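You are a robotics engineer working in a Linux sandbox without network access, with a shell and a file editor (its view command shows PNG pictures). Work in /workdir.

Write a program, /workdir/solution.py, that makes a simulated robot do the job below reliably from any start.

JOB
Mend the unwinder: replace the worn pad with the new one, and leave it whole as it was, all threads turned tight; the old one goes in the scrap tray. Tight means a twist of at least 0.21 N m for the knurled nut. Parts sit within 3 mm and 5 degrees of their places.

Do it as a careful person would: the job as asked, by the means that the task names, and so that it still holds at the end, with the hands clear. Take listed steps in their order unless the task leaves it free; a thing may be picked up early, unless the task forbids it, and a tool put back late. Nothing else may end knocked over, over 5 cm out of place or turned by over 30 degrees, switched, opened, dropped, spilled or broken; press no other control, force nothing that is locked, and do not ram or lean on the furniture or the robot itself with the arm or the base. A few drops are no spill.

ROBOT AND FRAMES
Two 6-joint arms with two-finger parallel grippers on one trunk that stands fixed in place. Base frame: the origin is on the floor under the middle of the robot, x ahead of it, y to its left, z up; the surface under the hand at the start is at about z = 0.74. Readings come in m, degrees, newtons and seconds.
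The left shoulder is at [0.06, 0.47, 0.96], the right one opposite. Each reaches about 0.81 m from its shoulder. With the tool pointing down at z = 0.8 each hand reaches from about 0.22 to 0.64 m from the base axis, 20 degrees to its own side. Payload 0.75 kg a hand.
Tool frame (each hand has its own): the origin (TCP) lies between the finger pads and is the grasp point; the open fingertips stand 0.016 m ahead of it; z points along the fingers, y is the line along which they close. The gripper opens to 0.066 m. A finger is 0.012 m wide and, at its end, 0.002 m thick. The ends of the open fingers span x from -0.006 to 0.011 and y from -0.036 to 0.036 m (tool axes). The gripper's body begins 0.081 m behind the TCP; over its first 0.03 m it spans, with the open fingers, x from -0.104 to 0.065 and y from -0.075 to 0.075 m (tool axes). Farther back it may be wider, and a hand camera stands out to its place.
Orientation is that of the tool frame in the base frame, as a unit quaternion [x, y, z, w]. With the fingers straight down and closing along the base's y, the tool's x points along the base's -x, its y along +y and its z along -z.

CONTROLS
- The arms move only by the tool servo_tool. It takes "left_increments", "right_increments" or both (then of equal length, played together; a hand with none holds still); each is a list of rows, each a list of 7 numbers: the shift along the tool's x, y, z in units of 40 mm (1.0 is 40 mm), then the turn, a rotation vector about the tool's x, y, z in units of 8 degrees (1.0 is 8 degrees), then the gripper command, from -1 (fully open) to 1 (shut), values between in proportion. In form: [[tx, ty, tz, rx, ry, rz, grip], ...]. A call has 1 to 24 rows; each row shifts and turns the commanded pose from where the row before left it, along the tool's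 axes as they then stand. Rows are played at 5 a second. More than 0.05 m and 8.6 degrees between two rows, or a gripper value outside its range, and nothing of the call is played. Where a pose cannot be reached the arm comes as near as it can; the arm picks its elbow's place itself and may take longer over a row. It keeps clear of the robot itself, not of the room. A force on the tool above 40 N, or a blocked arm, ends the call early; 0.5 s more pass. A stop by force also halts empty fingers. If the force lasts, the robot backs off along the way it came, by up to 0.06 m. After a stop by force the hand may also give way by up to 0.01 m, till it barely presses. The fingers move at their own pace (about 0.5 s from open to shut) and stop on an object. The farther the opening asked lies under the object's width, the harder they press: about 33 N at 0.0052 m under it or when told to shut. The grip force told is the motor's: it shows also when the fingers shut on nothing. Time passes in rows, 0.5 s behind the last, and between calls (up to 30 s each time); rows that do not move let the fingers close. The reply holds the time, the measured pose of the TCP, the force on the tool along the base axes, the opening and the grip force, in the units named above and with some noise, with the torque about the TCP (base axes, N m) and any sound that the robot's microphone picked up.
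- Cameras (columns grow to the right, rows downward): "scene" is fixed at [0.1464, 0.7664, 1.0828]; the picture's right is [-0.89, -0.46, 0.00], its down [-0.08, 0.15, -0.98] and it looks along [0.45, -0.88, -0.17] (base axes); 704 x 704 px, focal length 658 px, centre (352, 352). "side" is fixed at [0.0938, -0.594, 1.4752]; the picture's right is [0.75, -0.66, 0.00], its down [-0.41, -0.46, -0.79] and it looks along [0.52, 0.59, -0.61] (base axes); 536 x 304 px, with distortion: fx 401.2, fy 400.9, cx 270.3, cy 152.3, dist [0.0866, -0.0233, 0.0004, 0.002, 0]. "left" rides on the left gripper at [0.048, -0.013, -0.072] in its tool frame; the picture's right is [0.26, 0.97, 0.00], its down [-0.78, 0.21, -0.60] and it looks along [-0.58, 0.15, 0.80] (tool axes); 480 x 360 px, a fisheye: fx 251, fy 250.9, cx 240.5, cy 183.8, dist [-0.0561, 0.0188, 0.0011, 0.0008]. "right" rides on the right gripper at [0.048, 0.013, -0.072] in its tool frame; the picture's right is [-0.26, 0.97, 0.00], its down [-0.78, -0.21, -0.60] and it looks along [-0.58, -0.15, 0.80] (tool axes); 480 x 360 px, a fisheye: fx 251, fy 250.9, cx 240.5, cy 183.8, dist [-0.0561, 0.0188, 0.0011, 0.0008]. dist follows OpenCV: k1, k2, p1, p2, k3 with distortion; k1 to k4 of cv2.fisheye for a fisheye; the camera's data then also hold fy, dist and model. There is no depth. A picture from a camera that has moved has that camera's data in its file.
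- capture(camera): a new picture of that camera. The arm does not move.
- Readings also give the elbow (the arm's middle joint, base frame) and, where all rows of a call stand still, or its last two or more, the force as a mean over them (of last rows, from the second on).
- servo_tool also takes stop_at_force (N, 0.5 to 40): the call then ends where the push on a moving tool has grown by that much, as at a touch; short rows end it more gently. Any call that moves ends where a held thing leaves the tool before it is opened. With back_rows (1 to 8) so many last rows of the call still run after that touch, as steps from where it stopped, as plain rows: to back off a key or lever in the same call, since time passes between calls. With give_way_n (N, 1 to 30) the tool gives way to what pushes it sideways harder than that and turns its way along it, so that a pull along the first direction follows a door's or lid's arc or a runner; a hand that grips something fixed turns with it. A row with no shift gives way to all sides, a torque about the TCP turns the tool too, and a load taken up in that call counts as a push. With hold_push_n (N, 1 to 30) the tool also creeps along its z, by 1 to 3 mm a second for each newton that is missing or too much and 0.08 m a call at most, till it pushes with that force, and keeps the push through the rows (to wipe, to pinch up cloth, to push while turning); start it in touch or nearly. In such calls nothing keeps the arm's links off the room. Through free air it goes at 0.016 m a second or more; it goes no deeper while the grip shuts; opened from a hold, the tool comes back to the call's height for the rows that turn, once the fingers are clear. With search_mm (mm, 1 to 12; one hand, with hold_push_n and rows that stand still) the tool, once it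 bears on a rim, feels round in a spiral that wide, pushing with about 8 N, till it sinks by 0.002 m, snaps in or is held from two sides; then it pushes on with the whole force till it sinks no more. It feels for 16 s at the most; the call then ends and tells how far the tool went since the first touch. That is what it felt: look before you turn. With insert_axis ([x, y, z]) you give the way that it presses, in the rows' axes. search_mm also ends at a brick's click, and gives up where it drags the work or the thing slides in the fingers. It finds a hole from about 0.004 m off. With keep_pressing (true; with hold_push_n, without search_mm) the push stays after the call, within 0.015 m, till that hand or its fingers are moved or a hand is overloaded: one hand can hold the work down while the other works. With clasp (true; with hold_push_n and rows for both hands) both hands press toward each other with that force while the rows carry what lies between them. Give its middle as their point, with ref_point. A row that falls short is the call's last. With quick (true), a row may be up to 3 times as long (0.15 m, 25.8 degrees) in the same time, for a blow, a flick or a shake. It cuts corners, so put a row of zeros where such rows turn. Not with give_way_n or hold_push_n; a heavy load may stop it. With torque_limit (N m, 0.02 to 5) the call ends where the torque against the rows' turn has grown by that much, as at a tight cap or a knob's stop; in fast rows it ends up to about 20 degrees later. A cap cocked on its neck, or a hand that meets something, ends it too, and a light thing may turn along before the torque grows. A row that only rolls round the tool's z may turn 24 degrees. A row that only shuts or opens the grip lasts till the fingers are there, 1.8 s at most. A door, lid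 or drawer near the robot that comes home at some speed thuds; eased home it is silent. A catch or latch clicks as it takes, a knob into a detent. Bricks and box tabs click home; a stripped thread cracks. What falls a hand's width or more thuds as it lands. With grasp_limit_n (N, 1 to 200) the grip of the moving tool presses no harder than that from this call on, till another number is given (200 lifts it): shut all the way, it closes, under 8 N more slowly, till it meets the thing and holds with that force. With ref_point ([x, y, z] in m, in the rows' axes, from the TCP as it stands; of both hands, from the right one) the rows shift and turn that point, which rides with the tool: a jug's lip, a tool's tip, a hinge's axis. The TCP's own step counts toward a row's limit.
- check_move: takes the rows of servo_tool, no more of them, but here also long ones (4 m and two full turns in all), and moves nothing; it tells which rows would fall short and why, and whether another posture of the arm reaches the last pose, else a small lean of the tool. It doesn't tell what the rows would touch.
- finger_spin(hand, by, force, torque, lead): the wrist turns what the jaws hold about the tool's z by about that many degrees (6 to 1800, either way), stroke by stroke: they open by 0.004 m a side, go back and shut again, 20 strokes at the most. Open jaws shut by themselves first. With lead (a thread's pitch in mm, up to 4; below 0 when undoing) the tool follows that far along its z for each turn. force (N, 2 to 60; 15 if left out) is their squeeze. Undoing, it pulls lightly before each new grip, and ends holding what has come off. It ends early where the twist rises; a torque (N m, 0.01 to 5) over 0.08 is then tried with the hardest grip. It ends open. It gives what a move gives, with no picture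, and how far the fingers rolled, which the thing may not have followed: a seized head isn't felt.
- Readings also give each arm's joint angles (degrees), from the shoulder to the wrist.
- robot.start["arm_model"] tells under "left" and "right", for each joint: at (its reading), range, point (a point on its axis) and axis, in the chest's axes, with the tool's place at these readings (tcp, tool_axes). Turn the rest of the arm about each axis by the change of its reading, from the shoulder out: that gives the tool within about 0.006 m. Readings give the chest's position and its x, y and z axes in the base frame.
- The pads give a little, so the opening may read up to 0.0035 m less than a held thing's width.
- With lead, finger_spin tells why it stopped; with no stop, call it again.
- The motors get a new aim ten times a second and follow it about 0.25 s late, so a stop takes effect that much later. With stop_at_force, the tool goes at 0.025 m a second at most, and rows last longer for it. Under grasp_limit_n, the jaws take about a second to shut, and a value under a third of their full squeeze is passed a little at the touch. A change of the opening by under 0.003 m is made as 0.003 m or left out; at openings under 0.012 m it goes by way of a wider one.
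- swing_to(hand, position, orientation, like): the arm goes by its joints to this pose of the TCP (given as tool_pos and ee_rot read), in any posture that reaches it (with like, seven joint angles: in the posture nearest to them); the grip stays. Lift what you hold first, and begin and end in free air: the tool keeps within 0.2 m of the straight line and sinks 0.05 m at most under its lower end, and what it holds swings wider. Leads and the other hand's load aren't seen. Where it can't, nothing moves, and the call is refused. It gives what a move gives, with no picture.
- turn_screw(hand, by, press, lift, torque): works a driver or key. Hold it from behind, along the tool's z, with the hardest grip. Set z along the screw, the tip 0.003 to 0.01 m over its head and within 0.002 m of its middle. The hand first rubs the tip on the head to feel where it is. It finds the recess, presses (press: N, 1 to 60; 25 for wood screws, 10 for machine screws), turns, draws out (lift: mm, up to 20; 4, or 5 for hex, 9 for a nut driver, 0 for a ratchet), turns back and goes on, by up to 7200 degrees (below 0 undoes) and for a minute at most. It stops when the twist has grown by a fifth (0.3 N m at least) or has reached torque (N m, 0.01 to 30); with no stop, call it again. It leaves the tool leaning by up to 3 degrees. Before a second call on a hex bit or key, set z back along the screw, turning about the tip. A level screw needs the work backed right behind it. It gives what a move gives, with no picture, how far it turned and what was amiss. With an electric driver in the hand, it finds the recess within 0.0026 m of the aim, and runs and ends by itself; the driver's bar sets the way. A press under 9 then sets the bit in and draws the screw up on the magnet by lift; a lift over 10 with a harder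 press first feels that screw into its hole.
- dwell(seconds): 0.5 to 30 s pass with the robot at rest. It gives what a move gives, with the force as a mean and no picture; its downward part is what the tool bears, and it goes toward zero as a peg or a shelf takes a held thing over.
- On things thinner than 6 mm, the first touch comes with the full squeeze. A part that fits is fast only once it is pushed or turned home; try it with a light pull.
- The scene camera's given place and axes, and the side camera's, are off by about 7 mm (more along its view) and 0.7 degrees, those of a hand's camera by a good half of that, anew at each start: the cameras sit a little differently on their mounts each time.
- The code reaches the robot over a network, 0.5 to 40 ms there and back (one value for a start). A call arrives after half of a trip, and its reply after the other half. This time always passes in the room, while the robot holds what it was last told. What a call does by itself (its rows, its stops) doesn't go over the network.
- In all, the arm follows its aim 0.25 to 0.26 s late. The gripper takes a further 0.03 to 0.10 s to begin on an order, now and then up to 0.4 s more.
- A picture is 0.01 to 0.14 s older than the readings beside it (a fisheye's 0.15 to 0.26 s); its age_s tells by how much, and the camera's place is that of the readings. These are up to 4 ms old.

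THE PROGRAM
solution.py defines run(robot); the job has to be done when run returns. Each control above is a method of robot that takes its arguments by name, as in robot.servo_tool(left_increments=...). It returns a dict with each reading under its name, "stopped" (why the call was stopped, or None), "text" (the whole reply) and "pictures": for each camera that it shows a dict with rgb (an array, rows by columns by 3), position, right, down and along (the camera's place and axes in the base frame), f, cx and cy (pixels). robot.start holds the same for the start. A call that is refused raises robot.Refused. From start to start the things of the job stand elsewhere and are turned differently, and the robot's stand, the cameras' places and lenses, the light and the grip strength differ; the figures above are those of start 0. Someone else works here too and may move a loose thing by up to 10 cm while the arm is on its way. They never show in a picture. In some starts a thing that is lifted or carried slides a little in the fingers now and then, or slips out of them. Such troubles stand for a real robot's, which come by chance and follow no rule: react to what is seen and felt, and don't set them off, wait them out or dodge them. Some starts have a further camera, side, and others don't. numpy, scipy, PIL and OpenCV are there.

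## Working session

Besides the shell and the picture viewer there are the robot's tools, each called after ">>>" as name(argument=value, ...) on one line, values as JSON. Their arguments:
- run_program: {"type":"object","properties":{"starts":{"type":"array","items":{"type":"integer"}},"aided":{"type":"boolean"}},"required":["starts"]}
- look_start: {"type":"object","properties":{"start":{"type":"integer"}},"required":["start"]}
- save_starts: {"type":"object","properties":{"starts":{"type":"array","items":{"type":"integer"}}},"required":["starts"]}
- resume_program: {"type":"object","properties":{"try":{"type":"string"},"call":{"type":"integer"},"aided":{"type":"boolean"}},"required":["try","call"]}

Start 0 reads:
clock: 0.0
left_tool_pos: [0.301, 0.1864, 1.1169]
left_ee_rot: [0.001, 1.0, 0.006, -0.004]
left_force: [-0.3, -0.5, 0.1]
left_ft_torque: [0.01, 0.04, -0.05]
left_opening: 0.0661
left_grip_force: 0.0
left_joint angles: [49.7, 4.2, 0.0, 73.9, 0.0, 102.7, 49.5]
left_elbow: [0.1129, 0.408, 1.255]
right_tool_pos: [0.268, -0.1064, 1.075]
right_ee_rot: [-0.004, 1.0, -0.006, -0.005]
right_force: [-0.3, -0.1, -0.3]
right_ft_torque: [0.0, 0.0, 0.01]
right_opening: 0.0661
right_grip_force: 0.0
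right_joint angles: [60.2, 12.7, 0.0, 70.5, 0.2, 97.7, 59.8]
right_elbow: [0.1221, -0.362, 1.2399]
chest position: [-0.0001, -0.0001, 0.9601]
chest axes: [[1.0, 0.0003, 0.0], [-0.0003, 1.0, 0.0], [0.0, 0.0, 1.0]]
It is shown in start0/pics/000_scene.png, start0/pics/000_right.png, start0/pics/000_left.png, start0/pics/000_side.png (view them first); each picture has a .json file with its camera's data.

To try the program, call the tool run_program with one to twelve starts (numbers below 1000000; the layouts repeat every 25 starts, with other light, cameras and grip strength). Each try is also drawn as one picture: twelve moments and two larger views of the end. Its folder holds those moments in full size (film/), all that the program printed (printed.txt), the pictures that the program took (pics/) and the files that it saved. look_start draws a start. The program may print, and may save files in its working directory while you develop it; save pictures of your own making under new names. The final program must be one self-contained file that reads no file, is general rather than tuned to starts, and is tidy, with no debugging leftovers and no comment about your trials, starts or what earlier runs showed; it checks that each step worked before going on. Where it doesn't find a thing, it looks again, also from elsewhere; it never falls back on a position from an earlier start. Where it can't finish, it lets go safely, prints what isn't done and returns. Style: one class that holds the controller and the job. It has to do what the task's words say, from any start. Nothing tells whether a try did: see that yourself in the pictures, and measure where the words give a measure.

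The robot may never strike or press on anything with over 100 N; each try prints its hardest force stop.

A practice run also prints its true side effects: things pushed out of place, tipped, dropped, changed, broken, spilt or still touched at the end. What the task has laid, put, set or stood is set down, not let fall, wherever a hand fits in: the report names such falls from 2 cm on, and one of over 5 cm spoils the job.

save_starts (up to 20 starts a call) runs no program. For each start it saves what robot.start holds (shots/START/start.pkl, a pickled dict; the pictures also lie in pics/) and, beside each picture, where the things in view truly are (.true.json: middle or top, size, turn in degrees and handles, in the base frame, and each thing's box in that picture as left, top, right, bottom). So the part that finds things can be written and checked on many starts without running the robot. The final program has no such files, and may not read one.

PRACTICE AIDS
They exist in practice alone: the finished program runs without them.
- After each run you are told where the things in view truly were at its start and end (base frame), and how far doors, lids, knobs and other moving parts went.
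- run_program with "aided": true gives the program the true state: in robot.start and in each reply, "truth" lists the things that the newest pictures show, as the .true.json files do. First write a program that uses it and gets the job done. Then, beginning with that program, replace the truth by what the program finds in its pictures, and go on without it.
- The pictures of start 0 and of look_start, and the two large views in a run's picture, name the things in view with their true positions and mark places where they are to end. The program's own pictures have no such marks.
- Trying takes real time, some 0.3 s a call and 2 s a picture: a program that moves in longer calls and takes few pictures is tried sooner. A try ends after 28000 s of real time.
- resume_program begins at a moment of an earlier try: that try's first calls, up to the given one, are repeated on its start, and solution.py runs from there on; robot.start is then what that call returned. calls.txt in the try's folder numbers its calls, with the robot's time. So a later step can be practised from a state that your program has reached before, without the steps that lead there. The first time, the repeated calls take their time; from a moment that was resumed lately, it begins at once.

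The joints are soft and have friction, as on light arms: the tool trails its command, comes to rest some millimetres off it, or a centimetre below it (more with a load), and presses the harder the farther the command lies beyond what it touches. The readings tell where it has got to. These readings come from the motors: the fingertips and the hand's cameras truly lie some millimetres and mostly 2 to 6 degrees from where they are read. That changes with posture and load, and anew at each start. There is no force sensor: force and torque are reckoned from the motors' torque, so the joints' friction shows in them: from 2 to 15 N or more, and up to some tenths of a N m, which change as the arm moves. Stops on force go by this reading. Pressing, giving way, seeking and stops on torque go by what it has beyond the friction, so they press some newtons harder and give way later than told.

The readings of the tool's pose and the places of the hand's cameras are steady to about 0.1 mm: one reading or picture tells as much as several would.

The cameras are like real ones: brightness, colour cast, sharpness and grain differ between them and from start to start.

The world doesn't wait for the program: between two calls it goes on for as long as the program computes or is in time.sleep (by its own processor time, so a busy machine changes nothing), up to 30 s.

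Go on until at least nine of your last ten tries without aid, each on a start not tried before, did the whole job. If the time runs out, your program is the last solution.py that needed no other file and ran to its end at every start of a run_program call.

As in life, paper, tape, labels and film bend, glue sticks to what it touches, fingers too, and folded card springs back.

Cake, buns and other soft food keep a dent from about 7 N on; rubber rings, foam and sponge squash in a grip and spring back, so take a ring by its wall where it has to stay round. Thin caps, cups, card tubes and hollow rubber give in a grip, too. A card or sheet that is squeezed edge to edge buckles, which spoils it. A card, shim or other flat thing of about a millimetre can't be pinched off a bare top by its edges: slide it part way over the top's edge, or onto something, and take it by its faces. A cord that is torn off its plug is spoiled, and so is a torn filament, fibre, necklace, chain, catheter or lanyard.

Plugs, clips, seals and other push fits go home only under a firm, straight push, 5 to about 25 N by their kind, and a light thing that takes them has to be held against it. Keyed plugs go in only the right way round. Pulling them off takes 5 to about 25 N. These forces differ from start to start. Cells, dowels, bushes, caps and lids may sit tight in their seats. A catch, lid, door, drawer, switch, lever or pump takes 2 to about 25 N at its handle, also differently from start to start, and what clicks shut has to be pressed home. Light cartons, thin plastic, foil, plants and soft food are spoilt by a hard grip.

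```bash
cd /workdir; ls -laR . | head -50; cat start0/pics/*.json; nproc; free -g
```

```text
.:
total 16
drwxr-xr-x  4 agent agent 4096 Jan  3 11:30 .
drwxr-xr-x 22 root  root  4096 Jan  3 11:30 ..
drwxr-xr-x  2 agent agent 4096 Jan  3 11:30 pics
drwxr-xr-x  3 agent agent 4096 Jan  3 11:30 start0

./pics:
total 8
drwxr-xr-x 2 agent agent 4096 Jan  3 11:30 .
drwxr-xr-x 4 agent agent 4096 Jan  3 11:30 ..

./start0:
total 12
drwxr-xr-x 3 agent agent 4096 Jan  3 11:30 .
drwxr-xr-x 4 agent agent 4096 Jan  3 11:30 ..
drwxr-xr-x 2 agent agent 4096 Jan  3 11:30 pics

./start0/pics:
total 1360
drwxr-xr-x 2 agent agent   4096 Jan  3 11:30 .
drwxr-xr-x 3 agent agent   4096 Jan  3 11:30 ..
-rw-r--r-- 1 agent agent    273 Jan  1  1970 000_left.json
-rw-r--r-- 1 agent agent 239855 Jan  1  1970 000_left.png
-rw-r--r-- 1 agent agent    275 Jan  1  1970 000_right.json
-rw-r--r-- 1 agent agent 196084 Jan  1  1970 000_right.png
-rw-r--r-- 1 agent agent    199 Jan  1  1970 000_scene.json
-rw-r--r-- 1 agent agent 675331 Jan  1  1970 000_scene.png
-rw-r--r-- 1 agent agent    274 Jan  1  1970 000_side.json
-rw-r--r-- 1 agent agent 250528 Jan  1  1970 000_side.png
{"position": [0.2518, 0.1724, 1.1881], "right": [-0.2565, 0.9664, 0.0125], "down": [0.7808, 0.1995, 0.592], "along": [0.5697, 0.1616, -0.8057], "f": 251.0, "cx": 240.5, "cy": 183.8, "fy": 250.9, "dist": [-0.0561, 0.0188, 0.0011, 0.0008], "model": "fisheye", "age_s": 0.212}{"position": [0.221, -0.0928, 1.1473], "right": [0.2473, 0.9688, -0.0156], "down": [0.7834, -0.1904, 0.5917], "along": [0.5702, -0.1586, -0.806], "f": 251.0, "cx": 240.5, "cy": 183.8, "fy": 250.9, "dist": [-0.0561, 0.0188, 0.0011, 0.0008], "model": "fisheye", "age_s": 0.218}{"position": [0.1464, 0.7664, 1.0828], "right": [-0.8891, -0.4576, 0.0], "down": [-0.0794, 0.1542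, -0.9848], "along": [0.4507, -0.8757, -0.1735], "f": 658.1, "cx": 352.0, "cy": 352.0, "age_s": 0.082}{"position": [0.0938, -0.594, 1.4752], "right": [0.7471, -0.6647, 0.0], "down": [-0.4083, -0.459, -0.7891], "along": [0.5245, 0.5895, -0.6143], "f": 401.2, "cx": 270.3, "cy": 152.3, "fy": 400.9, "dist": [0.0866, -0.0233, 0.0004, 0.002, 0], "model": "radial", "age_s": 0.065}2
               total        used        free      shared  buff/cache   available
Mem:               3           0           3           0           0           3
Swap:              0           0           0
```

View /workdir/start0/pics/000_scene.png

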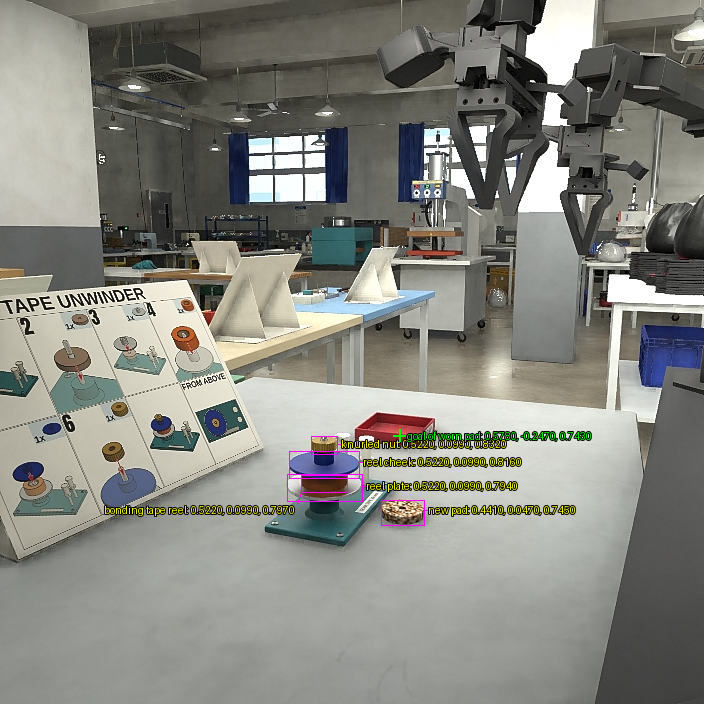

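View /workdir/start0/pics/000_right.png

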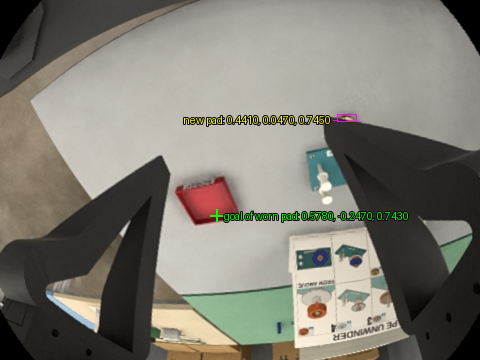

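View /workdir/start0/pics/000_left.png

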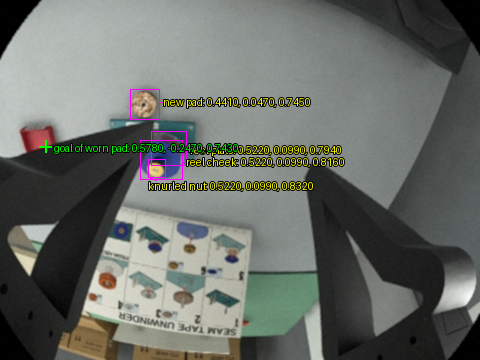

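View /workdir/start0/pics/000_side.png

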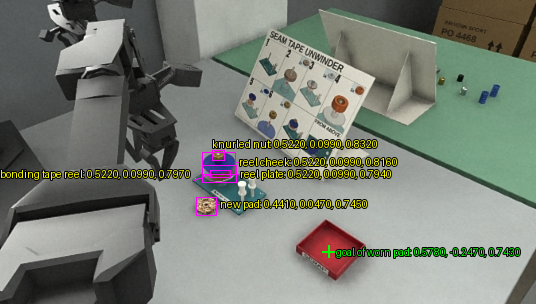

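>>> save_starts(starts=[0,1,2,3,4,5,6,7,8,9,10,11,12,13,14,15,16,17,18,19])

```text
shots/0: start.pkl, pics/000_scene.true.json, pics/000_right.true.json, pics/000_left.true.json, pics/000_side.true.json
shots/1: start.pkl, pics/000_scene.true.json, pics/000_right.true.json, pics/000_left.true.json, pics/000_side.true.json
shots/2: start.pkl, pics/000_scene.true.json, pics/000_right.true.json, pics/000_left.true.json, pics/000_side.true.json
shots/3: start.pkl, pics/000_scene.true.json, pics/000_right.true.json, pics/000_left.true.json, pics/000_side.true.json
shots/4: start.pkl, pics/000_scene.true.json, pics/000_right.true.json, pics/000_left.true.json, pics/000_side.true.json
shots/5: start.pkl, pics/000_scene.true.json, pics/000_right.true.json, pics/000_left.true.json, pics/000_side.true.json
shots/6: start.pkl, pics/000_scene.true.json, pics/000_right.true.json, pics/000_left.true.json, pics/000_side.true.json
shots/7: start.pkl, pics/000_scene.true.json, pics/000_right.true.json, pics/000_left.true.json, pics/000_side.true.json
shots/8: start.pkl, pics/000_scene.true.json, pics/000_right.true.json, pics/000_left.true.json, pics/000_side.true.json
shots/9: start.pkl, pics/000_scene.true.json, pics/000_right.true.json, pics/000_left.true.json, pics/000_side.true.json
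shots/10: start.pkl, pics/000_scene.true.json, pics/000_right.true.json, pics/000_left.true.json, pics/000_side.true.json
shots/11: start.pkl, pics/000_scene.true.json, pics/000_right.true.json, pics/000_left.true.json, pics/000_side.true.json
shots/12: start.pkl, pics/000_scene.true.json, pics/000_right.true.json, pics/000_left.true.json, pics/000_side.true.json
shots/13: start.pkl, pics/000_scene.true.json, pics/000_right.true.json, pics/000_left.true.json, pics/000_side.true.json
shots/14: start.pkl, pics/000_scene.true.json, pics/000_right.true.json, pics/000_left.true.json, pics/000_side.true.json
shots/15: start.pkl, pics/000_scene.true.json, pics/000_right.true.json, pics/000_left.true.json, pics/000_side.true.json
shots/16: start.pkl, pics/000_scene.true.json, pics/000_right.true.json, pics/000_left.true.json, pics/000_side.true.json
shots/17: start.pkl, pics/000_scene.true.json, pics/000_right.true.json, pics/000_left.true.json, pics/000_side.true.json
shots/18: start.pkl, pics/000_scene.true.json, pics/000_right.true.json, pics/000_left.true.json, pics/000_side.true.json
shots/19: start.pkl, pics/000_scene.true.json, pics/000_right.true.json, pics/000_left.true.json, pics/000_side.true.json
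```

>>> save_starts(starts=[20,21,22,23,24,25,26,27,28,29,30,31,32,33,34,35,36,37,38,39])

```text
shots/20: start.pkl, pics/000_scene.true.json, pics/000_right.true.json, pics/000_left.true.json, pics/000_side.true.json
shots/21: start.pkl, pics/000_scene.true.json, pics/000_right.true.json, pics/000_left.true.json, pics/000_side.true.json
shots/22: start.pkl, pics/000_scene.true.json, pics/000_right.true.json, pics/000_left.true.json, pics/000_side.true.json
shots/23: start.pkl, pics/000_scene.true.json, pics/000_right.true.json, pics/000_left.true.json, pics/000_side.true.json
shots/24: start.pkl, pics/000_scene.true.json, pics/000_right.true.json, pics/000_left.true.json, pics/000_side.true.json
shots/25: start.pkl, pics/000_scene.true.json, pics/000_right.true.json, pics/000_left.true.json, pics/000_side.true.json
shots/26: start.pkl, pics/000_scene.true.json, pics/000_right.true.json, pics/000_left.true.json, pics/000_side.true.json
shots/27: start.pkl, pics/000_scene.true.json, pics/000_right.true.json, pics/000_left.true.json, pics/000_side.true.json
shots/28: start.pkl, pics/000_scene.true.json, pics/000_right.true.json, pics/000_left.true.json, pics/000_side.true.json
shots/29: start.pkl, pics/000_scene.true.json, pics/000_right.true.json, pics/000_left.true.json, pics/000_side.true.json
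shots/30: start.pkl, pics/000_scene.true.json, pics/000_right.true.json, pics/000_left.true.json, pics/000_side.true.json
shots/31: start.pkl, pics/000_scene.true.json, pics/000_right.true.json, pics/000_left.true.json, pics/000_side.true.json
shots/32: start.pkl, pics/000_scene.true.json, pics/000_right.true.json, pics/000_left.true.json, pics/000_side.true.json
shots/33: start.pkl, pics/000_scene.true.json, pics/000_right.true.json, pics/000_left.true.json, pics/000_side.true.json
shots/34: start.pkl, pics/000_scene.true.json, pics/000_right.true.json, pics/000_left.true.json, pics/000_side.true.json
shots/35: start.pkl, pics/000_scene.true.json, pics/000_right.true.json, pics/000_left.true.json, pics/000_side.true.json
shots/36: start.pkl, pics/000_scene.true.json, pics/000_right.true.json, pics/000_left.true.json, pics/000_side.true.json
shots/37: start.pkl, pics/000_scene.true.json, pics/000_right.true.json, pics/000_left.true.json, pics/000_side.true.json
shots/38: start.pkl, pics/000_scene.true.json, pics/000_right.true.json, pics/000_left.true.json, pics/000_side.true.json
shots/39: start.pkl, pics/000_scene.true.json, pics/000_right.true.json, pics/000_left.true.json, pics/000_side.true.json
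```

```bash
cd /workdir; ls shots/0 shots/0/pics; for f in shots/0/pics/*.true.json; do echo $f; cat $f; echo; done; python3 -c "
import pickle
d=pickle.load(open('shots/0/start.pkl','rb'))
for k,v in d.items():
    if k=='pictures':
        for c,p in v.items(): print(c,{a:(b if a!='rgb' else b.shape) for a,b in p.items()})
    else: print(k,':',v)
"; python3 -V; python3 -c "import cv2,scipy,numpy;print(cv2.__version__,scipy.__version__,numpy.__version__)"; pip list 2>/dev/null
```

```text
shots/0:
pics
start.pkl

shots/0/pics:
000_left.json
000_left.png
000_left.true.json
000_right.json
000_right.png
000_right.true.json
000_scene.json
000_scene.png
000_scene.true.json
000_side.json
000_side.png
000_side.true.json
shots/0/pics/000_left.true.json
{"time_s": 0.0, "things": [{"name": "new pad", "centre": [0.441, 0.047, 0.745], "size": [0.052, 0.052, 0.01], "yaw": -116.0, "tilt": 0, "foot_top_z": [0.74, 0.75], "box": [130, 89, 159, 119]}, {"name": "reel plate", "centre": [0.522, 0.099, 0.794], "size": [0.09, 0.09, 0.024], "yaw": -84.0, "tilt": 0, "foot_top_z": [0.782, 0.806], "box": [151, 131, 186, 165]}, {"name": "bonding tape reel", "centre": [0.522, 0.099, 0.797], "size": [0.056, 0.056, 0.022], "yaw": -84.0, "tilt": 0, "foot_top_z": [0.786, 0.808]}, {"name": "reel cheek", "centre": [0.522, 0.099, 0.816], "size": [0.084, 0.084, 0.017], "yaw": -84.0, "tilt": 0, "foot_top_z": [0.808, 0.825], "box": [140, 140, 182, 179]}, {"name": "knurled nut", "centre": [0.522, 0.099, 0.832], "size": [0.03, 0.03, 0.015], "yaw": -84.0, "tilt": 0, "foot_top_z": [0.825, 0.84], "box": [148, 159, 165, 177]}, {"name": "scrap tray", "top": [0.578, -0.247, 0.743], "size": [0.094, 0.094], "yaw": -84.0}]}
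shots/0/pics/000_right.true.json
{"time_s": 0.0, "things": [{"name": "new pad", "centre": [0.441, 0.047, 0.745], "size": [0.052, 0.052, 0.01], "yaw": -116.0, "tilt": 0, "foot_top_z": [0.74, 0.75], "box": [337, 114, 356, 121]}, {"name": "reel plate", "centre": [0.522, 0.099, 0.794], "size": [0.09, 0.09, 0.024], "yaw": -84.0, "tilt": 0, "foot_top_z": [0.782, 0.806]}, {"name": "bonding tape reel", "centre": [0.522, 0.099, 0.797], "size": [0.056, 0.056, 0.022], "yaw": -84.0, "tilt": 0, "foot_top_z": [0.786, 0.808]}, {"name": "reel cheek", "centre": [0.522, 0.099, 0.816], "size": [0.084, 0.084, 0.017], "yaw": -84.0, "tilt": 0, "foot_top_z": [0.808, 0.825]}, {"name": "knurled nut", "centre": [0.522, 0.099, 0.832], "size": [0.03, 0.03, 0.015], "yaw": -84.0, "tilt": 0, "foot_top_z": [0.825, 0.84]}, {"name": "scrap tray", "top": [0.578, -0.247, 0.743], "size": [0.094, 0.094], "yaw": -84.0}]}
shots/0/pics/000_scene.true.json
{"time_s": 0.0, "things": [{"name": "new pad", "centre": [0.441, 0.047, 0.745], "size": [0.052, 0.052, 0.01], "yaw": -116.0, "tilt": 0, "foot_top_z": [0.74, 0.75], "box": [381, 500, 424, 525]}, {"name": "reel plate", "centre": [0.522, 0.099, 0.794], "size": [0.09, 0.09, 0.024], "yaw": -84.0, "tilt": 0, "foot_top_z": [0.782, 0.806], "box": [287, 474, 362, 501]}, {"name": "bonding tape reel", "centre": [0.522, 0.099, 0.797], "size": [0.056, 0.056, 0.022], "yaw": -84.0, "tilt": 0, "foot_top_z": [0.786, 0.808], "box": [301, 475, 347, 492]}, {"name": "reel cheek", "centre": [0.522, 0.099, 0.816], "size": [0.084, 0.084, 0.017], "yaw": -84.0, "tilt": 0, "foot_top_z": [0.808, 0.825], "box": [289, 451, 359, 478]}, {"name": "knurled nut", "centre": [0.522, 0.099, 0.832], "size": [0.03, 0.03, 0.015], "yaw": -84.0, "tilt": 0, "foot_top_z": [0.825, 0.84], "box": [311, 436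, 337, 454]}, {"name": "scrap tray", "top": [0.578, -0.247, 0.743], "size": [0.094, 0.094], "yaw": -84.0}]}
shots/0/pics/000_side.true.json
{"time_s": 0.0, "things": [{"name": "new pad", "centre": [0.441, 0.047, 0.745], "size": [0.052, 0.052, 0.01], "yaw": -116.0, "tilt": 0, "foot_top_z": [0.74, 0.75], "box": [196, 197, 216, 215]}, {"name": "reel plate", "centre": [0.522, 0.099, 0.794], "size": [0.09, 0.09, 0.024], "yaw": -84.0, "tilt": 0, "foot_top_z": [0.782, 0.806], "box": [202, 165, 236, 182]}, {"name": "bonding tape reel", "centre": [0.522, 0.099, 0.797], "size": [0.056, 0.056, 0.022], "yaw": -84.0, "tilt": 0, "foot_top_z": [0.786, 0.808], "box": [210, 170, 230, 177]}, {"name": "reel cheek", "centre": [0.522, 0.099, 0.816], "size": [0.084, 0.084, 0.017], "yaw": -84.0, "tilt": 0, "foot_top_z": [0.808, 0.825], "box": [202, 152, 235, 174]}, {"name": "knurled nut", "centre": [0.522, 0.099, 0.832], "size": [0.03, 0.03, 0.015], "yaw": -84.0, "tilt": 0, "foot_top_z": [0.825, 0.84], "box": [212, 150, 224, 160]}, {"name": "scrap tray", "top": [0.578, -0.247, 0.743], "size": [0.094, 0.094], "yaw": -84.0}]}
stopped : None
text : clock: 0.0
left_tool_pos: [0.301, 0.1864, 1.1169]
left_ee_rot: [0.001, 1.0, 0.006, -0.004]
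left_force: [-0.3, -0.5, 0.1]
left_ft_torque: [0.01, 0.04, -0.05]
left_opening: 0.0661
left_grip_force: 0.0
left_joint angles: [49.7, 4.2, 0.0, 73.9, 0.0, 102.7, 49.5]
left_elbow: [0.1129, 0.408, 1.255]
right_tool_pos: [0.268, -0.1064, 1.075]
right_ee_rot: [-0.004, 1.0, -0.006, -0.005]
right_force: [-0.3, -0.1, -0.3]
right_ft_torque: [0.0, 0.0, 0.01]
right_opening: 0.0661
right_grip_force: 0.0
right_joint angles: [60.2, 12.7, 0.0, 70.5, 0.2, 97.7, 59.8]
right_elbow: [0.1221, -0.362, 1.2399]
chest position: [-0.0001, -0.0001, 0.9601]
chest axes: [[1.0, 0.0003, 0.0], [-0.0003, 1.0, 0.0], [0.0, 0.0, 1.0]]
clock : 0.0
left_tool_pos : [0.301, 0.1864, 1.1169]
left_ee_rot : [0.001, 1.0, 0.006, -0.004]
left_force : [-0.3, -0.5, 0.1]
left_ft_torque : [0.01, 0.04, -0.05]
left_opening : 0.0661
left_grip_force : 0.0
left_joint angles : [49.7, 4.2, 0.0, 73.9, 0.0, 102.7, 49.5]
left_elbow : [0.1129, 0.408, 1.255]
right_tool_pos : [0.268, -0.1064, 1.075]
right_ee_rot : [-0.004, 1.0, -0.006, -0.005]
right_force : [-0.3, -0.1, -0.3]
right_ft_torque : [0.0, 0.0, 0.01]
right_opening : 0.0661
right_grip_force : 0.0
right_joint angles : [60.2, 12.7, 0.0, 70.5, 0.2, 97.7, 59.8]
right_elbow : [0.1221, -0.362, 1.2399]
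chest position : [-0.0001, -0.0001, 0.9601]
chest axes : [[1.0, 0.0003, 0.0], [-0.0003, 1.0, 0.0], [0.0, 0.0, 1.0]]
scene {'position': array([0.1464, 0.7664, 1.0828]), 'right': array([-0.8891, -0.4576,  0.    ]), 'down': array([-0.0794,  0.1542, -0.9848]), 'along': array([ 0.4507, -0.8757, -0.1735]), 'f': 658.1, 'cx': 352.0, 'cy': 352.0, 'age_s': 0.082, 'rgb': (704, 704, 3)}
right {'position': array([ 0.221 , -0.0928,  1.1473]), 'right': array([ 0.2473,  0.9688, -0.0156]), 'down': array([ 0.7834, -0.1904,  0.5917]), 'along': array([ 0.5702, -0.1586, -0.806 ]), 'f': 251.0, 'cx': 240.5, 'cy': 183.8, 'fy': 250.9, 'dist': array([-0.0561,  0.0188,  0.0011,  0.0008]), 'model': 'fisheye', 'age_s': 0.218, 'rgb': (360, 480, 3)}
left {'position': array([0.2518, 0.1724, 1.1881]), 'right': array([-0.2565,  0.9664,  0.0125]), 'down': array([0.7808, 0.1995, 0.592 ]), 'along': array([ 0.5697,  0.1616, -0.8057]), 'f': 251.0, 'cx': 240.5, 'cy': 183.8, 'fy': 250.9, 'dist': array([-0.0561,  0.0188,  0.0011,  0.0008]), 'model': 'fisheye', 'age_s': 0.212, 'rgb': (360, 480, 3)}
side {'position': array([ 0.0938, -0.594 ,  1.4752]), 'right': array([ 0.7471, -0.6647,  0.    ]), 'down': array([-0.4083, -0.459 , -0.7891]), 'along': array([ 0.5245,  0.5895, -0.6143]), 'f': 401.2, 'cx': 270.3, 'cy': 152.3, 'fy': 400.9, 'dist': array([ 0.0866, -0.0233,  0.0004,  0.002 ,  0.    ]), 'model': 'radial', 'age_s': 0.065, 'rgb': (304, 536, 3)}
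arm_model : {'left': {'at': [49.67, 4.24, 0.01, 73.86, -0.03, 102.74, 49.52], 'range': [[-175.0, 175.0], [-104.0, 70.0], [0.0, 0.0], [2.0, 178.0], [-175.0, 175.0], [-105.0, 126.0], [-175.0, 175.0]], 'point': [[0.06, 0.47, -0.048], [0.06, 0.47, 0.0], [0.06, 0.47, 0.0], [0.1128, 0.4078, 0.2948], [0.2395, 0.2587, 0.336], [0.3028, 0.1841, 0.3566], [0.3018, 0.1853, 0.2519]], 'axis': [[0.0, 0.0, -1.0], [0.7623, 0.6472, 0.0], [0.0, 0.0, 0.0], [0.7623, 0.6472, 0.0], [-0.6333, 0.7459, -0.2062], [0.7622, 0.6473, 0.0005], [0.0091, -0.0115, 0.9999]], 'slides': [False, False, False, False, False, False, False], 'tcp': [0.301, 0.1863, 0.1569], 'tool_axes': [[-1.0, 0.0016, 0.0083], [0.0017, 0.9999, 0.0114], [-0.0083, 0.0115, -0.9999]]}, 'right': {'at': [60.17, 12.72, 0.0, 70.54, 0.16, 97.68, 59.77], 'range': [[-175.0, 175.0], [-104.0, 70.0], [0.0, 0.0], [2.0, 178.0], [-175.0, 175.0], [-105.0, 126.0], [-175.0, 175.0]], 'point': [[0.06, -0.47, -0.0481], [0.06, -0.47, 0.0], [0.06, -0.47, 0.0], [0.1218, -0.3623, 0.2795], [0.2206, -0.19, 0.303], [0.27, -0.1039, 0.3147], [0.2689, -0.1052, 0.21]], 'axis': [[0.0, 0.0, 1.0], [-0.8675, 0.4974, 0.0], [0.0, 0.0, 0.0], [-0.8675, 0.4974, 0.0], [0.494, 0.8615, 0.1174], [-0.8677, 0.4972, 0.0027], [-0.0105, -0.0128, -0.9999]], 'slides': [False, False, False, False, False, False, False], 'tcp': [0.2679, -0.1064, 0.115], 'tool_axes': [[-0.9999, -0.0064, 0.0098], [-0.0065, 0.9999, -0.0128], [-0.0097, -0.0128, -0.9999]]}}
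Python 3.13.15
4.12.0 1.16.1 2.3.5
```

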